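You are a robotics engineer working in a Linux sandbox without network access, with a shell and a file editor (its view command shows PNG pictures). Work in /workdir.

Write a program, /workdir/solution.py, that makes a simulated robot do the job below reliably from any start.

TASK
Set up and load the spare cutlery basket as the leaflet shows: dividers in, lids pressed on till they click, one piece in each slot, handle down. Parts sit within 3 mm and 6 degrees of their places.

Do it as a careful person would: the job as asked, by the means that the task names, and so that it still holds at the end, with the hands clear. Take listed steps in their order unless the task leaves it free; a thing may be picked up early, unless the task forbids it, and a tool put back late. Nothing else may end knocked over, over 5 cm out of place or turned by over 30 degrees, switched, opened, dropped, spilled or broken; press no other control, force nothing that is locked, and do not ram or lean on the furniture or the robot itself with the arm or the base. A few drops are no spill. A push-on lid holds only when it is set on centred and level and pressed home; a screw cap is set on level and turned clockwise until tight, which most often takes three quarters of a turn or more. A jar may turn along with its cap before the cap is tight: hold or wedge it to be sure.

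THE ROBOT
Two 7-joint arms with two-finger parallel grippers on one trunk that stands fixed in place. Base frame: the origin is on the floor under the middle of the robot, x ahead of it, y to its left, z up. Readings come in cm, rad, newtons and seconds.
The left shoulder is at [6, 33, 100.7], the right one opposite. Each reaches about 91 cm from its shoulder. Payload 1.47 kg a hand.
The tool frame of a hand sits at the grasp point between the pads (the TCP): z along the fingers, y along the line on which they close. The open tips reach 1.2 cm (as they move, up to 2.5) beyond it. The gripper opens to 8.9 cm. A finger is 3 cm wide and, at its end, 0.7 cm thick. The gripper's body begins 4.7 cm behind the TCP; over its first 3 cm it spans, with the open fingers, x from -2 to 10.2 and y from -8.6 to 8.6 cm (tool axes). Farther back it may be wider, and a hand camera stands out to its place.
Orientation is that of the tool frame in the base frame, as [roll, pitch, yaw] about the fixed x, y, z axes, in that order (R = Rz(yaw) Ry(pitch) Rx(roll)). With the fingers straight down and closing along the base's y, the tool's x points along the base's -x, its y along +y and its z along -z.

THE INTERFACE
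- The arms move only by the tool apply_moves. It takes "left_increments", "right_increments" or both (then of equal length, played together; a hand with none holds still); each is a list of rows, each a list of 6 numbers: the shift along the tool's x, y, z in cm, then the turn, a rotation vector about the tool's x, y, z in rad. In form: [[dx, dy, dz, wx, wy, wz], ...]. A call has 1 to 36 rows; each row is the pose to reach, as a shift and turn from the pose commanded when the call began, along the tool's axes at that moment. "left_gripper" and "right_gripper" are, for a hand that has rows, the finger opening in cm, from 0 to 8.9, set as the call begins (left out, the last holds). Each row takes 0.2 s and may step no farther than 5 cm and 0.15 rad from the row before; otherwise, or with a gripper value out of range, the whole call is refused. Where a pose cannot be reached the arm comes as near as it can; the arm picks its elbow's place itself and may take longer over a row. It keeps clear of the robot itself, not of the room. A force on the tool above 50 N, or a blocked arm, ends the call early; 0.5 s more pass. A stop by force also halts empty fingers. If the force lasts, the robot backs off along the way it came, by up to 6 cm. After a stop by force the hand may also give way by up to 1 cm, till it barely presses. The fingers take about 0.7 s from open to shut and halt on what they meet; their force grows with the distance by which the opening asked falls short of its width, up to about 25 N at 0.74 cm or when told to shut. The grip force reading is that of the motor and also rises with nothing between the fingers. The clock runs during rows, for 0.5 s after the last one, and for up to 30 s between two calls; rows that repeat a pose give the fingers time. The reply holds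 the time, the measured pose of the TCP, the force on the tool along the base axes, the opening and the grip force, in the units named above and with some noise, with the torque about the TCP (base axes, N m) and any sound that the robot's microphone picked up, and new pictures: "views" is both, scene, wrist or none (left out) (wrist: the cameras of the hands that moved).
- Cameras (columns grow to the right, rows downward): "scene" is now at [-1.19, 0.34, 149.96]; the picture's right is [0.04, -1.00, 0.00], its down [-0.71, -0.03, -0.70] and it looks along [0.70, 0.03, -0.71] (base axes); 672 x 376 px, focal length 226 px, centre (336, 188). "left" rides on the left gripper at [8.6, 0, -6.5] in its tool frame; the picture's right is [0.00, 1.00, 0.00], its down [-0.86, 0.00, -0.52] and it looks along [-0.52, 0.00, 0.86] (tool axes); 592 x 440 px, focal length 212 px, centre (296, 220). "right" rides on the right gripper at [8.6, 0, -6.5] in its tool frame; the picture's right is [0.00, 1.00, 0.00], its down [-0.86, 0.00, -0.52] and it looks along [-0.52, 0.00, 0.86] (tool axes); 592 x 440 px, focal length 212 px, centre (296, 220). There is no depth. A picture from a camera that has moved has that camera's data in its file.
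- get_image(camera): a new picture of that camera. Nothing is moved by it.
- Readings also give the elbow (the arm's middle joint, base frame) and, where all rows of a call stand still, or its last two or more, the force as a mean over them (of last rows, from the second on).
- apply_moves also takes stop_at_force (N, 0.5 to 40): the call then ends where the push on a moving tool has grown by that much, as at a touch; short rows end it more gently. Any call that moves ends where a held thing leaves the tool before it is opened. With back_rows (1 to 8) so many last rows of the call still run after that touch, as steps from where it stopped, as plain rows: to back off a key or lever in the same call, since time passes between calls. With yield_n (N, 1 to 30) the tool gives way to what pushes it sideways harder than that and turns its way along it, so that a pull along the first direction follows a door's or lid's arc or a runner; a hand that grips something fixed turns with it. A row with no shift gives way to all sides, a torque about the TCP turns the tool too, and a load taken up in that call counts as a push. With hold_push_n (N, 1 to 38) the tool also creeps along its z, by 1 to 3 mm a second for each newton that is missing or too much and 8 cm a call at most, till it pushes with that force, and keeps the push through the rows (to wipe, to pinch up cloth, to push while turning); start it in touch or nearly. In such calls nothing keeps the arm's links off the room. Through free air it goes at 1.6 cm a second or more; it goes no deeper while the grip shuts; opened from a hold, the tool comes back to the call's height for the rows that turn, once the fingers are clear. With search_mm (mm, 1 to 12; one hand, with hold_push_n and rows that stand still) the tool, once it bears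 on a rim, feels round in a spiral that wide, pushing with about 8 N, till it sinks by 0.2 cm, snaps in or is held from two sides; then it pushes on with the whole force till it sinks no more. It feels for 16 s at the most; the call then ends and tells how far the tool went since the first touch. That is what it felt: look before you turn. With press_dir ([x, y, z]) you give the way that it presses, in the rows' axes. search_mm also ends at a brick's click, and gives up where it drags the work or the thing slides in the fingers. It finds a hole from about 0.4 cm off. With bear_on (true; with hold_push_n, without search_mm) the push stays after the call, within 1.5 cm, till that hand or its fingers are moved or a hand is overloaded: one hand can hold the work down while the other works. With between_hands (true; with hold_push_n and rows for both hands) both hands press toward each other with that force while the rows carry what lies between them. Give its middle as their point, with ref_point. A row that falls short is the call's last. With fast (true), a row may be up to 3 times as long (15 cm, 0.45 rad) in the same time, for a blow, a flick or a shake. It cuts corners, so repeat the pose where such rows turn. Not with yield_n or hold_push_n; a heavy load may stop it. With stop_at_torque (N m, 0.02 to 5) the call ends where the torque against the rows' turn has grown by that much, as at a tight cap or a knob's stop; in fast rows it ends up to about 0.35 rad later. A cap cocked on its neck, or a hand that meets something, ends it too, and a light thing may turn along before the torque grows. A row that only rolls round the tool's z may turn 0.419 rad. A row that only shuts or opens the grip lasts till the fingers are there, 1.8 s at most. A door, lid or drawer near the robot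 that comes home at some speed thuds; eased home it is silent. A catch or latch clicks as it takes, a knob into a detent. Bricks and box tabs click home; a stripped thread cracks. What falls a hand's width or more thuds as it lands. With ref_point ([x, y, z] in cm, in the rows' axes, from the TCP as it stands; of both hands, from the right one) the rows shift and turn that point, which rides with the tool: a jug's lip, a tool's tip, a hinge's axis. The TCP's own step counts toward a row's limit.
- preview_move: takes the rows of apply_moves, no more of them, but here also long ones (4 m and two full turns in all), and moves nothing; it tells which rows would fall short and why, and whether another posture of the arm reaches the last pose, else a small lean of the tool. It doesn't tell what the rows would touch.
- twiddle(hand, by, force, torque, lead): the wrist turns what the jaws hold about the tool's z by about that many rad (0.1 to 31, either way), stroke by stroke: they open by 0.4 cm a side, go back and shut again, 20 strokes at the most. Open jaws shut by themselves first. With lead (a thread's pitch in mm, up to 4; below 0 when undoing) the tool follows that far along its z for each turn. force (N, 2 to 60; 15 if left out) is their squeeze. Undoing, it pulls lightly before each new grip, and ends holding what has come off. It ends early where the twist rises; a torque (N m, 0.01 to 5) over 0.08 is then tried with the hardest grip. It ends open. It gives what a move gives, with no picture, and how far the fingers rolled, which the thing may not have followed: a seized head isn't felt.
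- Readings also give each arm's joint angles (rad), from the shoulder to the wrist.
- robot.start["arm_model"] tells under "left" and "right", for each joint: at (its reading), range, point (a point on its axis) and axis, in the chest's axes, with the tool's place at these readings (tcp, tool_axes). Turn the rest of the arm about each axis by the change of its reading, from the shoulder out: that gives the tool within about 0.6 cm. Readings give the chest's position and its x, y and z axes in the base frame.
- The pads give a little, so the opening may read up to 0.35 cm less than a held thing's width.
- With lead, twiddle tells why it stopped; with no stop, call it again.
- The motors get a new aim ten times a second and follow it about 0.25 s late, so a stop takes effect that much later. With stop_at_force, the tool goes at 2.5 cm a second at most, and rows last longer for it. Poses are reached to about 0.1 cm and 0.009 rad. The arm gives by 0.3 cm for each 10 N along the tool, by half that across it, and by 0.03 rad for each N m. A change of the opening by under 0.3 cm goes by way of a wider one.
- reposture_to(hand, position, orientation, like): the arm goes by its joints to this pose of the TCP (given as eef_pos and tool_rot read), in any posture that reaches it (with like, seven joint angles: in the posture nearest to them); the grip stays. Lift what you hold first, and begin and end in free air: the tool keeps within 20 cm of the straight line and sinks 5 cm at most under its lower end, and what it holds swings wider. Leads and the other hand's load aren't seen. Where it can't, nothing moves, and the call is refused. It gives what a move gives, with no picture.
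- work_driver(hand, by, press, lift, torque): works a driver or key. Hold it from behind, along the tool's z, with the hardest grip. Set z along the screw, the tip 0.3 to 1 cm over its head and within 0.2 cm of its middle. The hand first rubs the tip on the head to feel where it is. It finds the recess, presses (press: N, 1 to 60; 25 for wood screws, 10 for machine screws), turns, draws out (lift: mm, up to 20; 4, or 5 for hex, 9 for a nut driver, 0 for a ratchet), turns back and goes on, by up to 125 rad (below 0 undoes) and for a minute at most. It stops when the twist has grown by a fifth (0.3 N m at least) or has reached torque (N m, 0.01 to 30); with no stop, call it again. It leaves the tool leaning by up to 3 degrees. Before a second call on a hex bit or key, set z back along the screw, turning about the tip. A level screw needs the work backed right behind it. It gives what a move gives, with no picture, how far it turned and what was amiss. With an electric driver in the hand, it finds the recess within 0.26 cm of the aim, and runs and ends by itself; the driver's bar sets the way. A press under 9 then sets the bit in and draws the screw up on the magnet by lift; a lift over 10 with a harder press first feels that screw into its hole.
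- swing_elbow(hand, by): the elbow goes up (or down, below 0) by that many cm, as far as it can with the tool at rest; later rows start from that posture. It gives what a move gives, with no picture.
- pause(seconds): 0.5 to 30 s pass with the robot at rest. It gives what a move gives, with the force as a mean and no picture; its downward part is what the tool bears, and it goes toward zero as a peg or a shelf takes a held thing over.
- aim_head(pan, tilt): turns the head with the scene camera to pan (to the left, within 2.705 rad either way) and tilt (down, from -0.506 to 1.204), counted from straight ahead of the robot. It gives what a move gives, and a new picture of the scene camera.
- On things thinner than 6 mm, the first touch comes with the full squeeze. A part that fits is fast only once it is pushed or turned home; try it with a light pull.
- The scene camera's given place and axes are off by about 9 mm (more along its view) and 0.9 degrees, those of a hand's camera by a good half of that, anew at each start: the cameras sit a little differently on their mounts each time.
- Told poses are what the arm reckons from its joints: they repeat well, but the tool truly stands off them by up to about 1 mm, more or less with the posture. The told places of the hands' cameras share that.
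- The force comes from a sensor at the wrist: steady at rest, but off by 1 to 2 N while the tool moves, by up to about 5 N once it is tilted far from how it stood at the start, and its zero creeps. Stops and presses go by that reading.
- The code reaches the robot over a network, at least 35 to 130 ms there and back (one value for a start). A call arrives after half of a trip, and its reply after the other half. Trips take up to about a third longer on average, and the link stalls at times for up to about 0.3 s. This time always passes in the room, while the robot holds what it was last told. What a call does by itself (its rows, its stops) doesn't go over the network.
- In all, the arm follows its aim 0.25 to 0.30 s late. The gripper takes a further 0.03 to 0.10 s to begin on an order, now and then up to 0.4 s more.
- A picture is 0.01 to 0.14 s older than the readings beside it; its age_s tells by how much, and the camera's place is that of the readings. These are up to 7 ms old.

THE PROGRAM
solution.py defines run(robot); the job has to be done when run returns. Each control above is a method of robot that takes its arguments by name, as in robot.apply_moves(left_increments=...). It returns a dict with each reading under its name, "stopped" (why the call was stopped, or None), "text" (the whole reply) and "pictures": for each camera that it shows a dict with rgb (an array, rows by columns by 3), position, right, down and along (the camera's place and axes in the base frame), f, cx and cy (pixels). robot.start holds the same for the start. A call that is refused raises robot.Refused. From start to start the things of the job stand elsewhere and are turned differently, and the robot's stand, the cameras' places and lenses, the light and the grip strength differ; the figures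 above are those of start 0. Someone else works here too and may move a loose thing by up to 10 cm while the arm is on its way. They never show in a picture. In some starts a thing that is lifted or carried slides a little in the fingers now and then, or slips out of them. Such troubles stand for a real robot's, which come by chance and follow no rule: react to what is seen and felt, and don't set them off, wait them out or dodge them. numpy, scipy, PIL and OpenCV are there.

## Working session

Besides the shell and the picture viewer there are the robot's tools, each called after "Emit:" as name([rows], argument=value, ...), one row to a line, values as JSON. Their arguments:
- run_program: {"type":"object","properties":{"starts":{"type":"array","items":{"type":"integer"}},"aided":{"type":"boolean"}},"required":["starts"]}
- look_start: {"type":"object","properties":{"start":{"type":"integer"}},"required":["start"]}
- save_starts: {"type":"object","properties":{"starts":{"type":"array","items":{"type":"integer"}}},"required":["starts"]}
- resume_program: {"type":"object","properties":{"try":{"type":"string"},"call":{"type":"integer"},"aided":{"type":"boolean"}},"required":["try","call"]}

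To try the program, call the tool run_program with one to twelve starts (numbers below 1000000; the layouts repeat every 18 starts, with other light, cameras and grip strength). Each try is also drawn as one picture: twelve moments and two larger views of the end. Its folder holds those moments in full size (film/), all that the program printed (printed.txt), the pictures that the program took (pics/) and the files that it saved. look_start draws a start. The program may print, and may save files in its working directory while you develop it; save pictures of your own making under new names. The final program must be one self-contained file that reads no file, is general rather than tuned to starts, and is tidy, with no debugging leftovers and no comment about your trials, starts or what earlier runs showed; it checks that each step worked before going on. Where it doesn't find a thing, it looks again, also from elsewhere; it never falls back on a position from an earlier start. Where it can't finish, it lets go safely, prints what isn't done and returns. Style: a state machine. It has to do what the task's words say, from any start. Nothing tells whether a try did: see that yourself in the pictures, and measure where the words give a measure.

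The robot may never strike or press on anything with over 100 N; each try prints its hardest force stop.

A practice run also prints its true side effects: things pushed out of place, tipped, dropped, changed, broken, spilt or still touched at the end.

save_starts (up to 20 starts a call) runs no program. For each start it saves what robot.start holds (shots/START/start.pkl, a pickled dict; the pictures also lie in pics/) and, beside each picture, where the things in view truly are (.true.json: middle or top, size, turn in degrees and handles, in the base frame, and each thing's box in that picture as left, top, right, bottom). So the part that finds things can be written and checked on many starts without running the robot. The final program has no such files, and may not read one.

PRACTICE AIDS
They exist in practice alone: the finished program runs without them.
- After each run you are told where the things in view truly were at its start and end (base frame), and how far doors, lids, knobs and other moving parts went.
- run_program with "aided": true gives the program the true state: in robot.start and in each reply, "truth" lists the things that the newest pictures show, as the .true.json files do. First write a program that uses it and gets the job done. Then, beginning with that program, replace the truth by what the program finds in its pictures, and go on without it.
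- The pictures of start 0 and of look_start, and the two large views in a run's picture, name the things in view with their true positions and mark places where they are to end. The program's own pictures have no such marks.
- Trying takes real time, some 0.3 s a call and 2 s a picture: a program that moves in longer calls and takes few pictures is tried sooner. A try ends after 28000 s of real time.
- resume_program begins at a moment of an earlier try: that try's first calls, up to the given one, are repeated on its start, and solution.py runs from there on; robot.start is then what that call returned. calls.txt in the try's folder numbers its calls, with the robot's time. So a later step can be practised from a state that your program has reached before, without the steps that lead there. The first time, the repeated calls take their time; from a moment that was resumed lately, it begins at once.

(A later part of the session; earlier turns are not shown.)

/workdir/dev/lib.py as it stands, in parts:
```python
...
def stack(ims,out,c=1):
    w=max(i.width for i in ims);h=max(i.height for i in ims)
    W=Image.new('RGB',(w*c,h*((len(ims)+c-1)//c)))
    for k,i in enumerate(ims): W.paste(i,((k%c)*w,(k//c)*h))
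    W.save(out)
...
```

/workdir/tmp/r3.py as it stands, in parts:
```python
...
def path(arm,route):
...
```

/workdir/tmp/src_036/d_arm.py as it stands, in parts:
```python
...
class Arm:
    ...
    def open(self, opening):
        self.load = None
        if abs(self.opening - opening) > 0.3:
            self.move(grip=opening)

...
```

View /workdir/tmp/last_a.png

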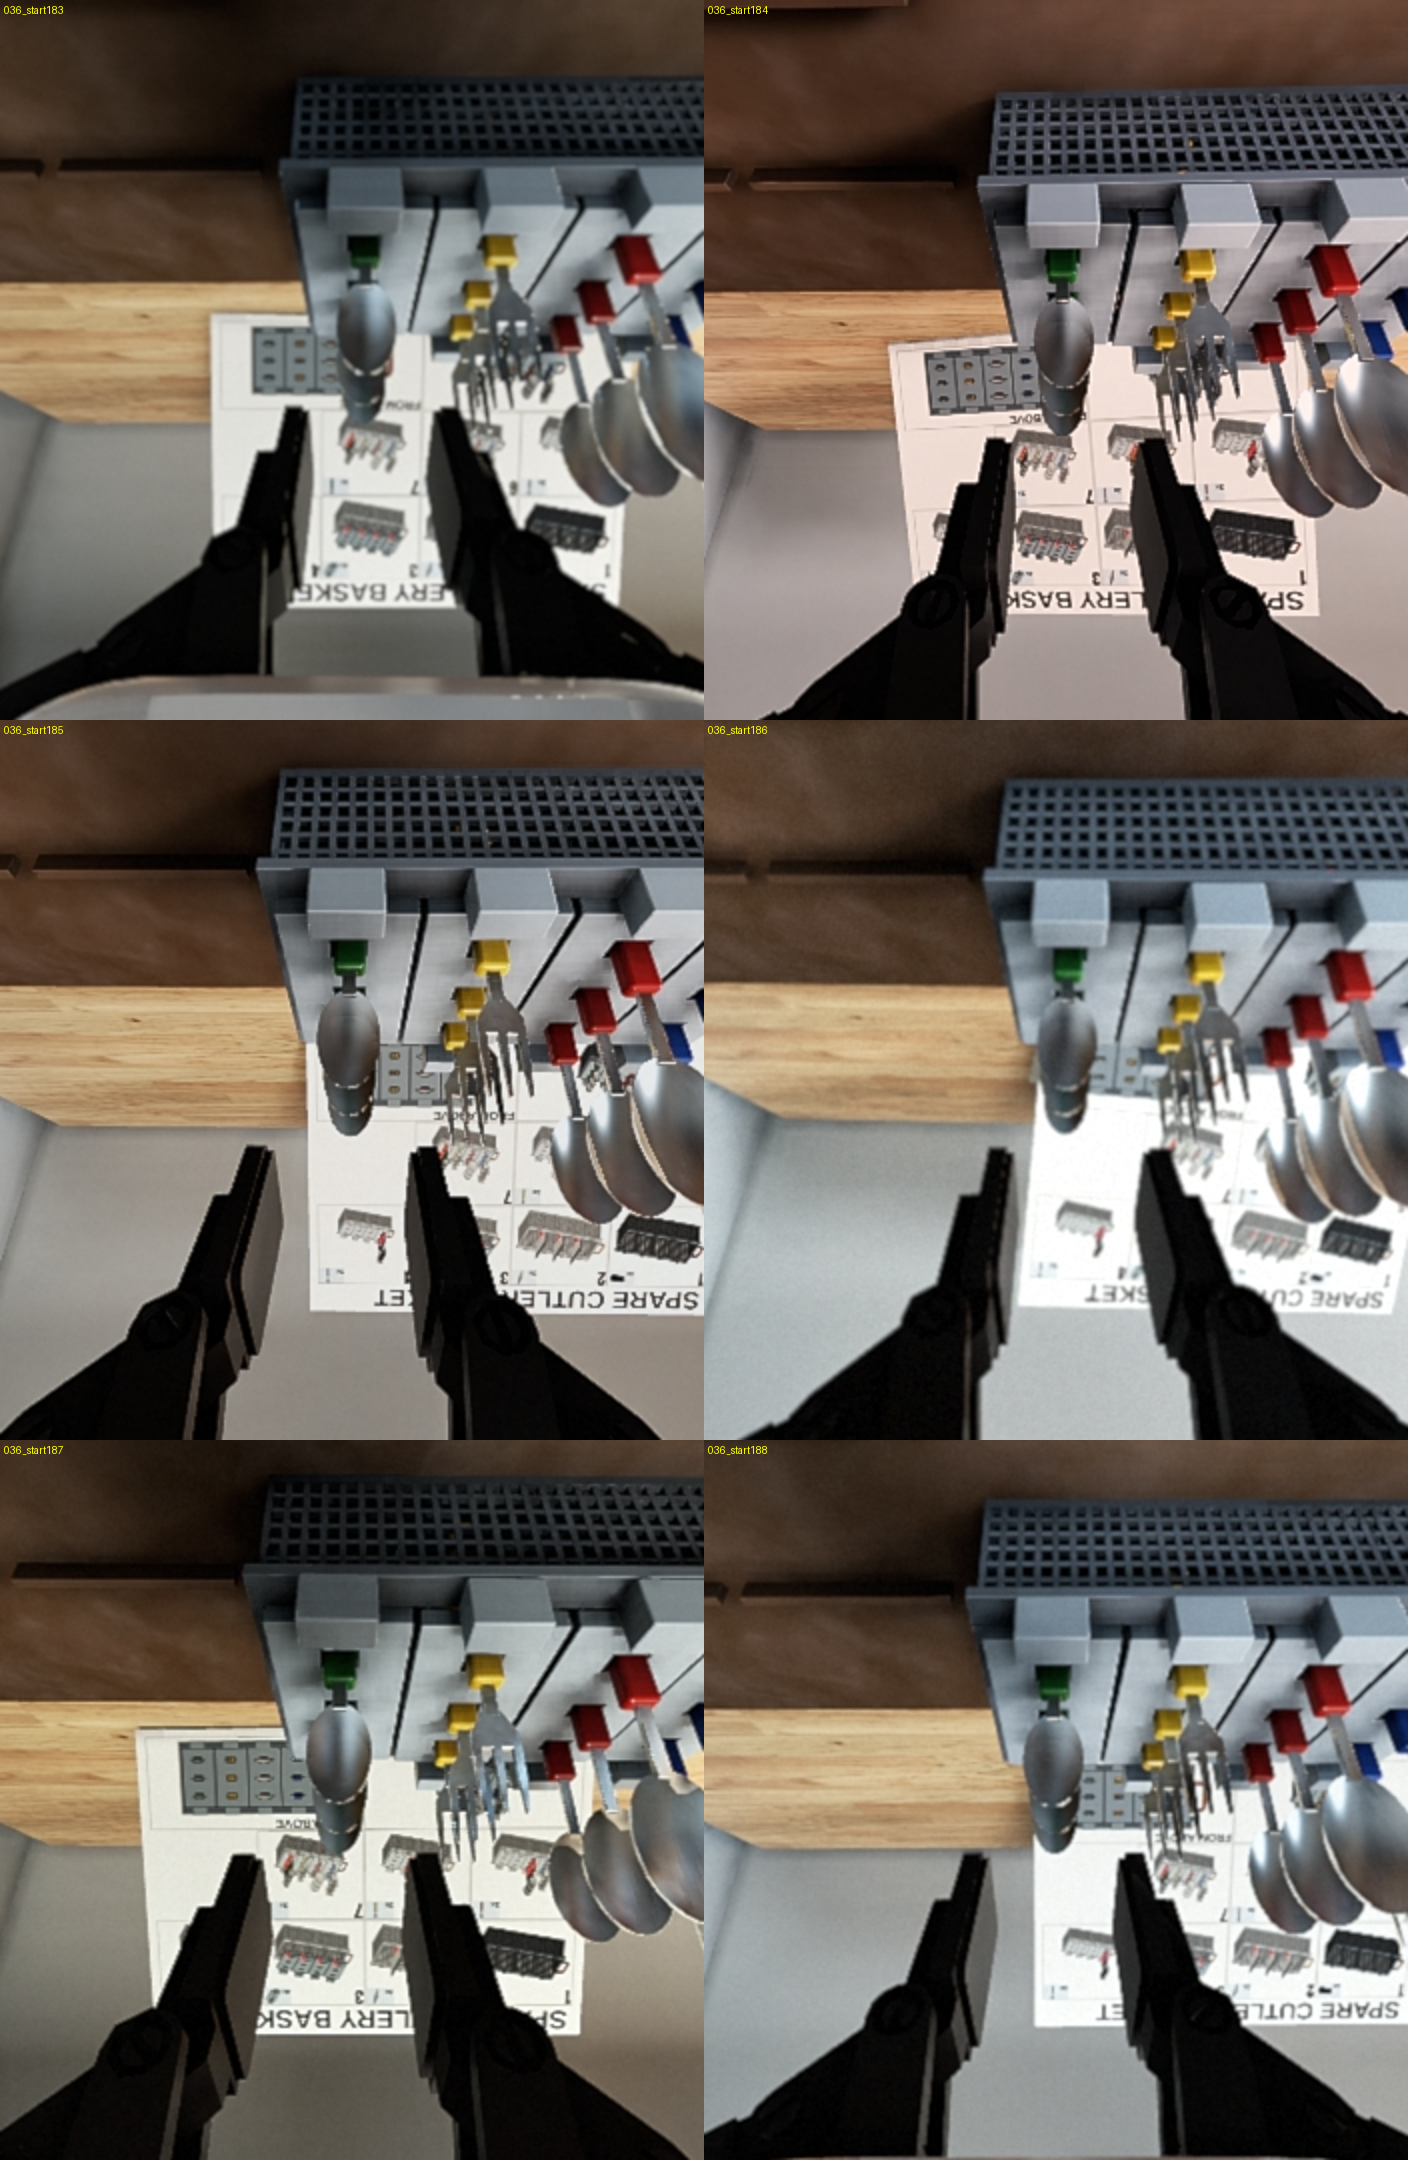

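View /workdir/tmp/last_b.png

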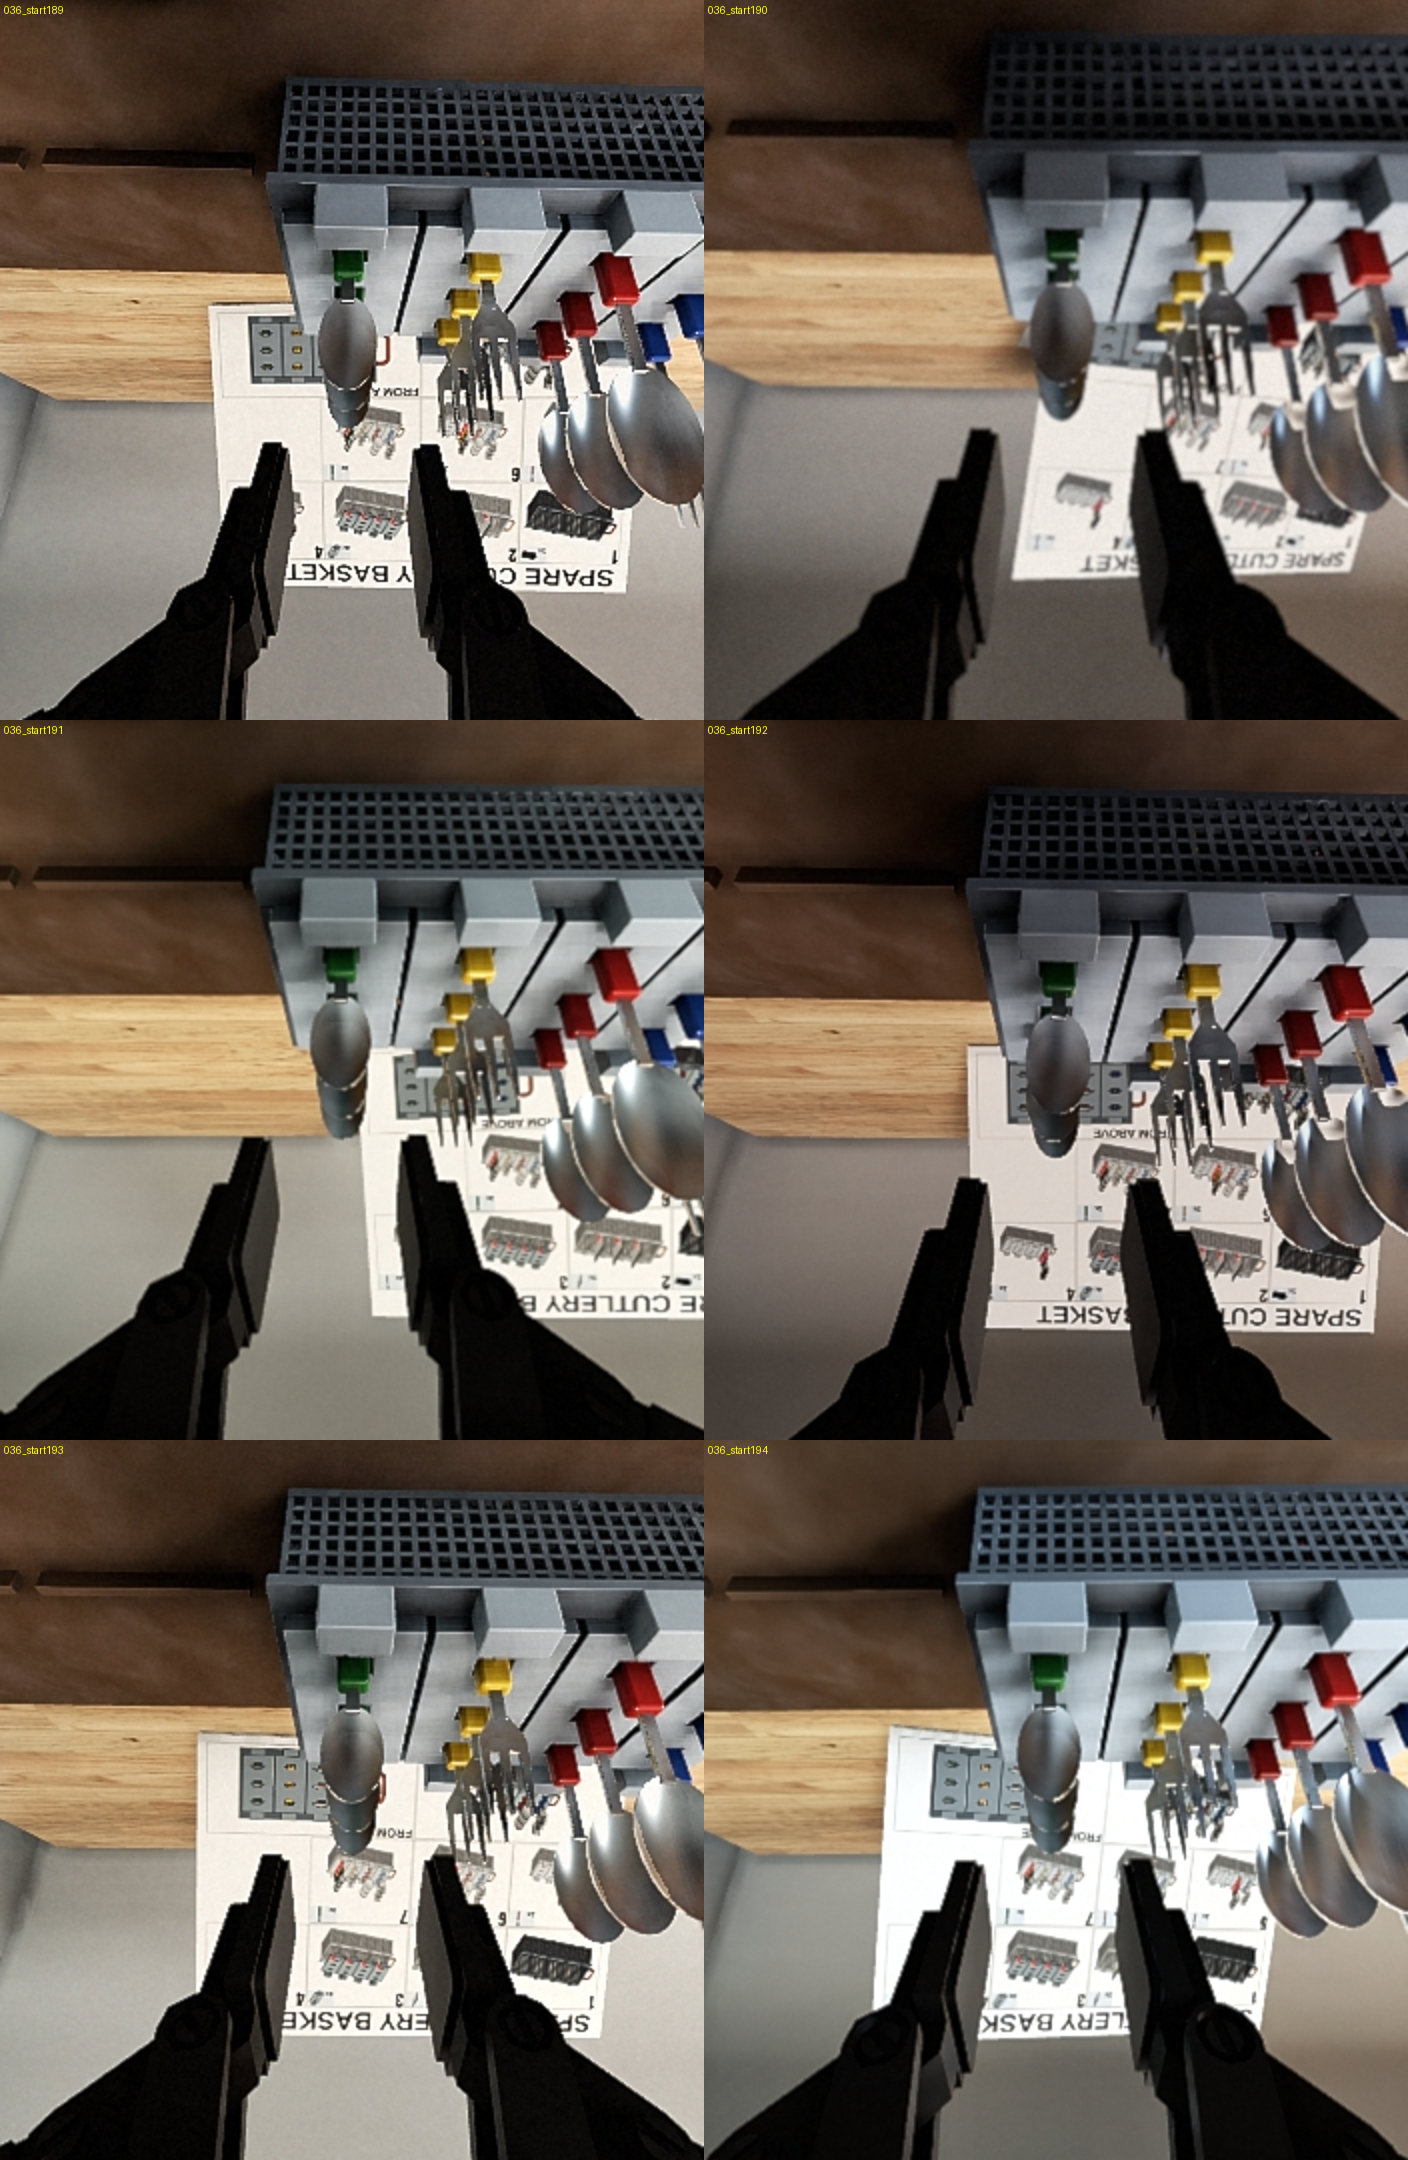

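```bash
cd /workdir && cat > tmp/last_wide.py <<'EOF'
import sys; sys.path.insert(0,'dev')
from lib import *
ims=[]
for d in sys.argv[1:]:
    fs=sorted(glob.glob(f'runs/{d}/pics/*.png'))
    fs=[f for f in fs if 'scene' not in f]
    im=Image.open(fs[-1]).convert('RGB').crop((230,60,592,320)).resize((652,468),Image.BICUBIC); ImageDraw.Draw(im).text((4,4),d,fill=(255,255,0)); ims.append(im)
stack(ims,'tmp/last_wide.png',3)
EOF
python3 tmp/last_wide.py $(for i in $(seq 183 194); do echo 036_start$i; done); ls runs/036_start183; for i in $(seq 183 194); do echo "== $i: clicks in calls: $(grep -ci click runs/036_start$i/calls.txt)"; cat runs/036_start$i/printed.txt | cut -c1-170 | tail -12; done
```

```text
calls.txt
film
film.png
pics
printed.txt
solution.py
== 183: clicks in calls: 0
The basket is set up and loaded.
== 184: clicks in calls: 0
coffee spoon 3: the part slipped out of the fingers
coffee spoon 3: the part slipped out of the fingers
The basket is set up and loaded.
== 185: clicks in calls: 0
The basket is set up and loaded.
== 186: clicks in calls: 0
The basket is set up and loaded.
== 187: clicks in calls: 0
The basket is set up and loaded.
== 188: clicks in calls: 0
cake fork 3: the left arm found no free way
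cake fork 3: the left arm found no free way
cake fork 3: the left arm found no free way
cake fork 3: the left arm found no free way
cake fork 3: the right arm fell short
The basket is set up and loaded.
== 189: clicks in calls: 0
coffee spoon 2: the handle does not go into its slot
The basket is set up and loaded.
== 190: clicks in calls: 0
dinner fork 1: the part slipped out of the fingers
coffee spoon 1: the right arm fell short
coffee spoon 1: the right arm fell short
coffee spoon 1: the right arm fell short
coffee spoon 1: reposture_to was refused: it found no way there; nothing moved
coffee spoon 1: the fingers met something above the coffee spoon
The basket is set up and loaded.
== 191: clicks in calls: 0
coffee spoon 1: the part slipped out of the fingers
The basket is set up and loaded.
== 192: clicks in calls: 0
lid 2: the part slipped out of the fingers
dinner fork 1: the part slipped out of the fingers
The basket is set up and loaded.
== 193: clicks in calls: 0
The basket is set up and loaded.
== 194: clicks in calls: 0
The basket is set up and loaded.
```

View /workdir/tmp/last_wide.png

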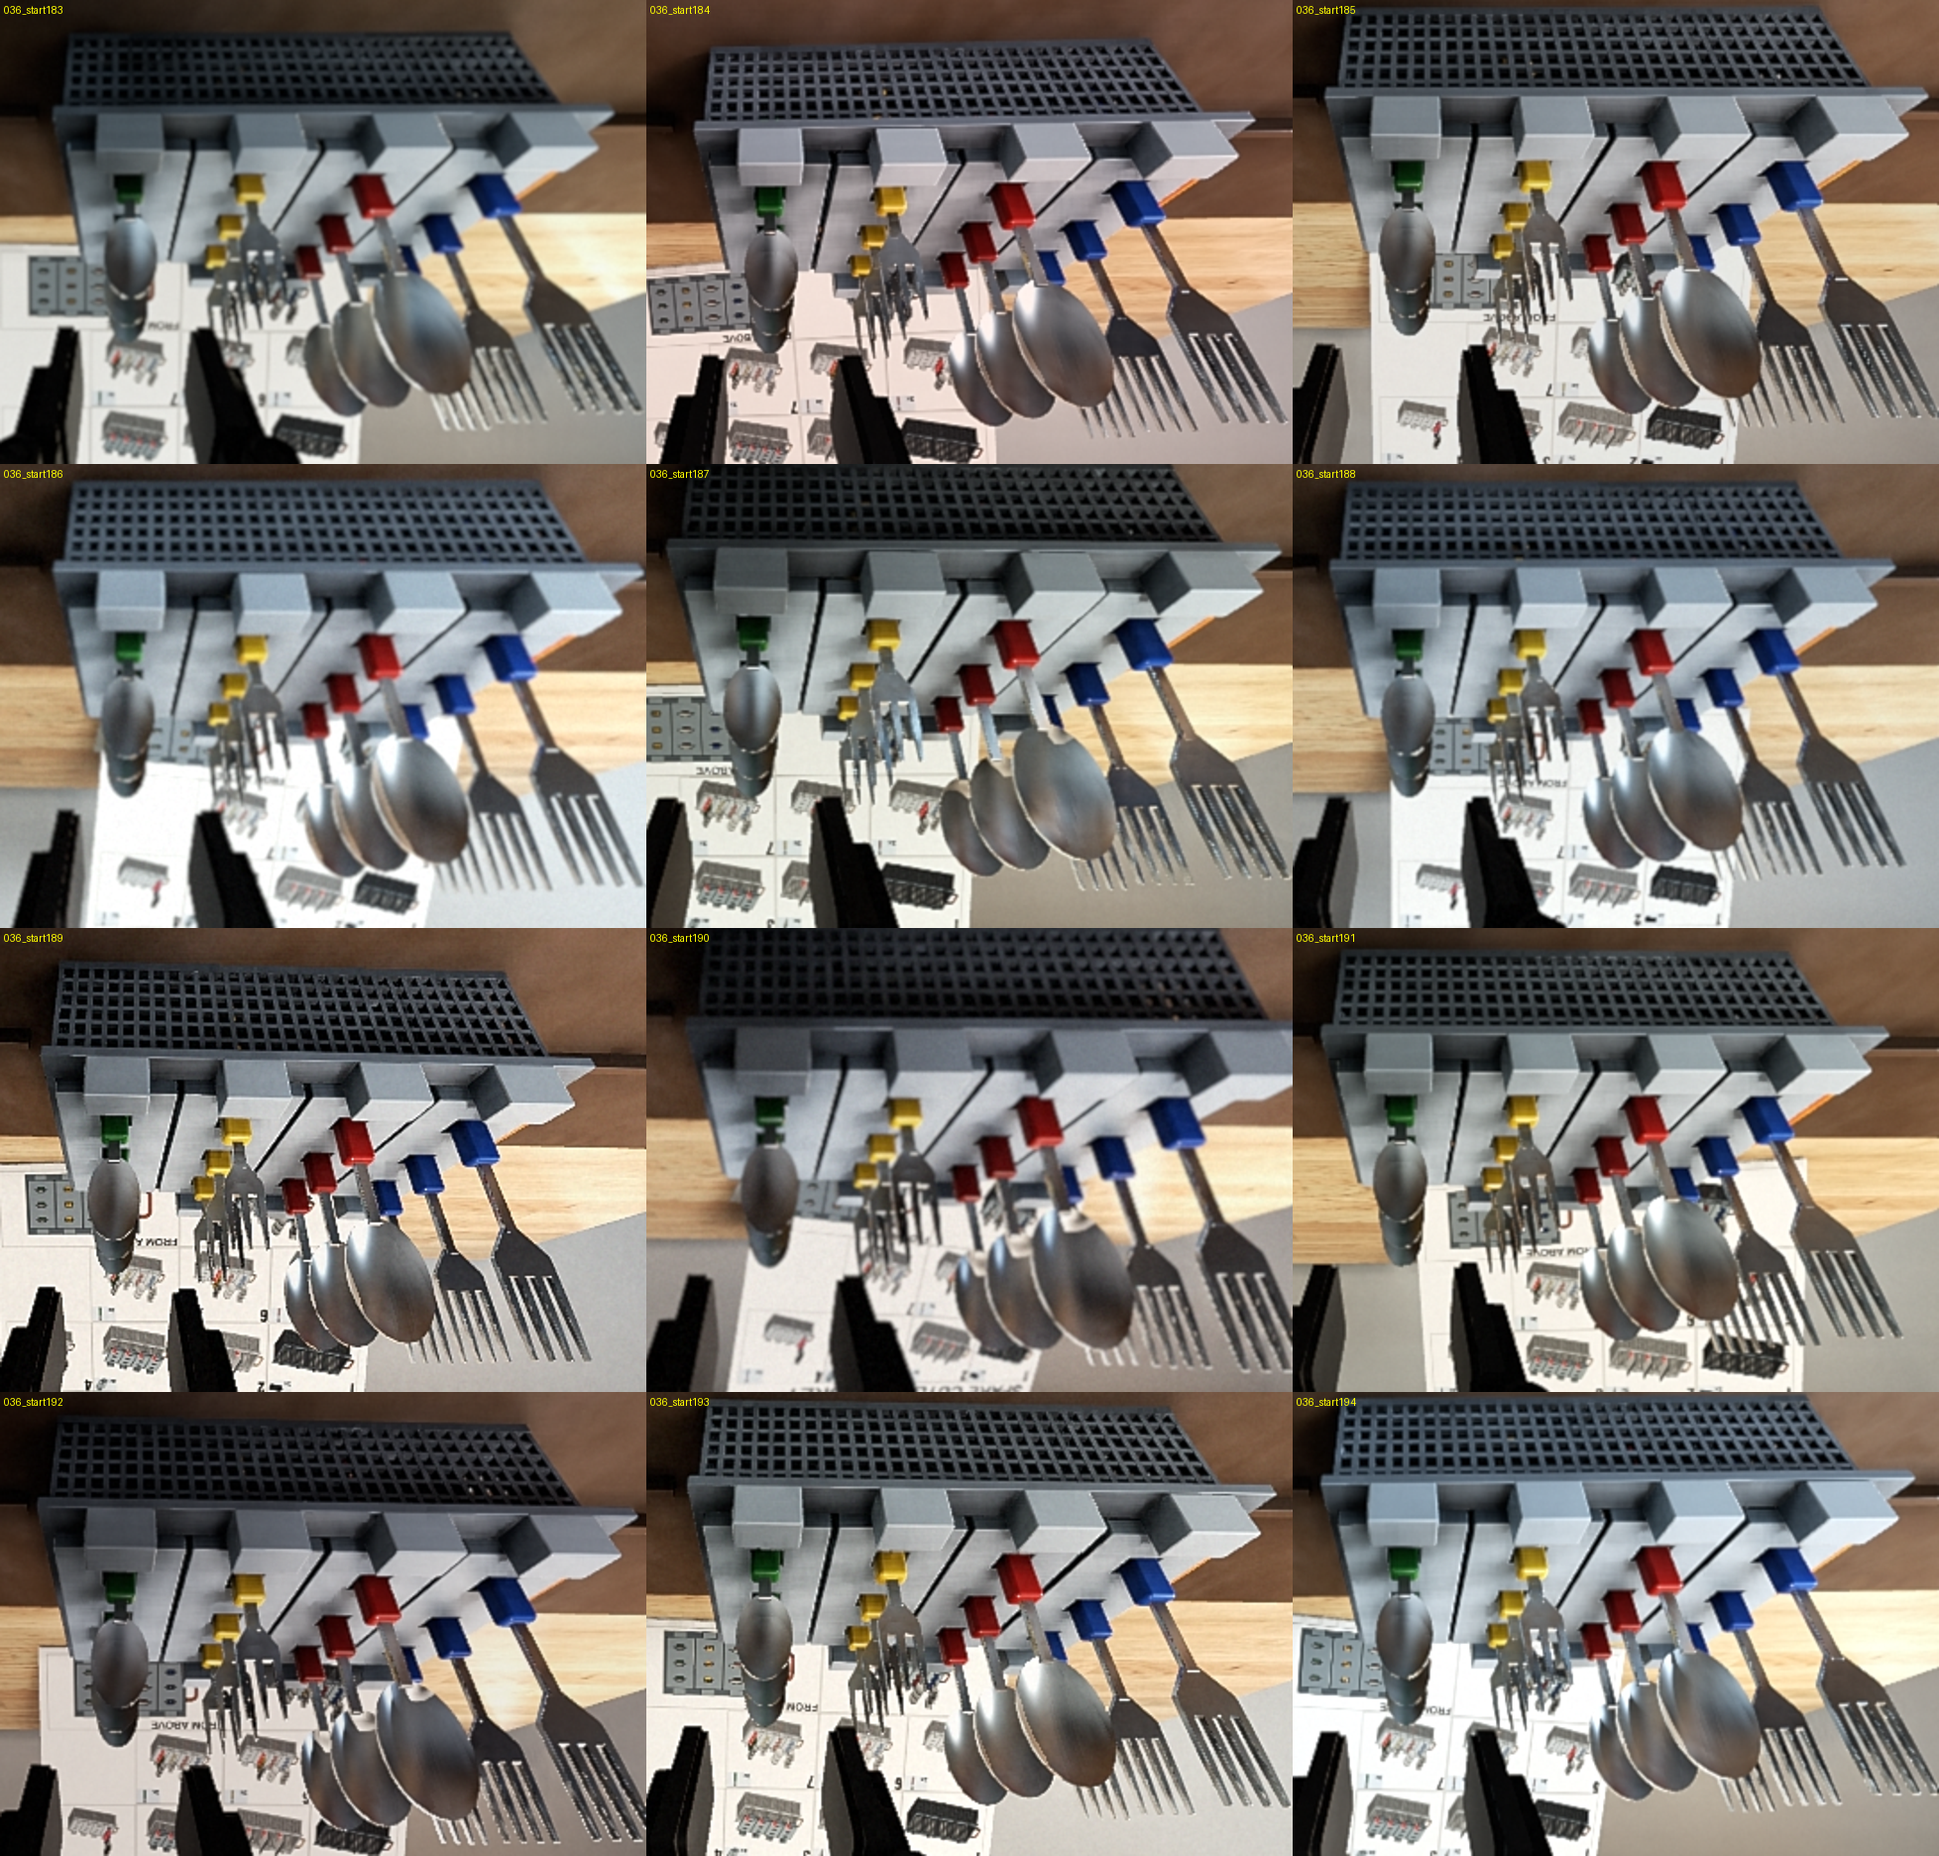

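```bash
cd /workdir && head -5 runs/036_start183/calls.txt | cut -c1-200; cmp solution.py runs/036_start183/solution.py && echo same_file; grep -n -i "click" solution.py; n=$(grep -n "def press_lid" solution.py | cut -d: -f1); [ -n "$n" ] && sed -n "${n},$((n+60))p" solution.py
```

```text
1 1.5 s apply_moves
2 4.0 s reposture_to
3 8.6 s reposture_to
4 8.7 s get_image
5 12.2 s reposture_to
same_file
2047:        """Press on the lid's middle, beside the slot, till it clicks."""
2057:            if "snap" in arm.heard or "click" in arm.heard:
2060:            raise Trouble("the lid did not click")
    def press_lid(self):
        """Press on the lid's middle, beside the slot, till it clicks."""
        arm, place = self.arm, self.step.place
        basket, lid, share = self.bench.sight_lid(arm.look(), place)
        if share < 0.5 or np.linalg.norm((lid - place)[:2, 3]) > 0.35:
            raise Trouble("the lid is not seen over its pegs")
        tool = self.pressing(arm, basket @ place)
        arm.move((raised(tool, 4), 3), grip=LID.press_opening)
        for force in (20, 30):
            arm.move((raised(tool, 0.9), 2))
            arm.move((raised(tool, -1.5), 0.12), limit=force)
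            if "snap" in arm.heard or "click" in arm.heard:
                break
        else:
            raise Trouble("the lid did not click")
        arm.lift_off(tool)
        _, lid, share = self.bench.sight_lid(arm.look(), place)
        if share < 0.5 or apart(lid, place)[0] > 0.35:
            raise Trouble("the lid is not home")
        return self.step_done(shift(*lid[:2, 3], BASKET.top))

    # ------------------------------------------------------------ cutlery

    def insert_piece(self):
        """Lower the handle into its slot leaning, one corner first; draw that to the walls and right it.

        First it is looked at before the basket: a spoon leaning, to show its hollow, and a fork upright.
        Where it touches tells how far off the lid truly is; if it then jams, it stood on the lid's top.
        """
        arm, kind, along = self.arm, self.step.kind, self.step.place[0, 3]
        slot = shift(along, 0, BASKET.floor - BASKET.top) @ turn("y", -90)
        corner = shift(along - kind.half_thickness, -kind.width / 2, LID.top)

        def holding(x, y, z, lean=1.0, back=14):
            """The tool's pose for the handle's corner this far from its place in the slot's mouth."""
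            leaning = corner @ shift(x, y, z) @ turn("y", -back * lean) @ turn("x", 10 * lean) @ inverse(corner)
            return arm.holding_at(lid @ leaning @ raised(slot, MOUTH))

        lid = self.bench.basket @ self.lid_place()
        self.go(arm, holding(-10.5 - along, 0, 3.5, back=14 if kind.bulge else -3))
        view = arm.look()
        arm.sight_hanging(view)
        if shows_back(view, arm.pose @ arm.load.pose, kind):
            arm.roll_load(180)
            return State.LAY_DOWN
        self.bench.sight_basket(view, arm.load.boxes(arm.pose, 0.15))
        basket = self.bench.basket
        lid = basket @ self.lid_place()
        arm.move((holding(LID.slots[-1] - along, 0.35, 3.3), 2.5), (holding(0.33, 0.35, 1.8), 1.5))
        tops = [0.0]
        for x in (0.33, 0.33, 0.33, 0.6, 0.0, 0.33):
            view = arm.look()
            arm.sight_hanging(view)
            lid, share = refine([view], basket @ self.lid_place(), LID, (0.15, 0.15, 0.01, 0.01, 0.01, 0.5),
                                arm.load.boxes(arm.pose, 0.15) + self.bench.standing(basket), 5.0)
            if share < 0.4:
                raise Displaced("the slot is not where it was")
            lid = view.lifted(lid, corner[:3, 3], np.median(tops))
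            distance, angle = apart(arm.pose, holding(0.33, 0.35, 1.8))
            if distance < 1.2 and angle < 4:
                if arm.move((holding(x, 0.35, 0.7), 0.4), (holding(x, 0.35, -1.0), 0.1), limit=2.5):
```

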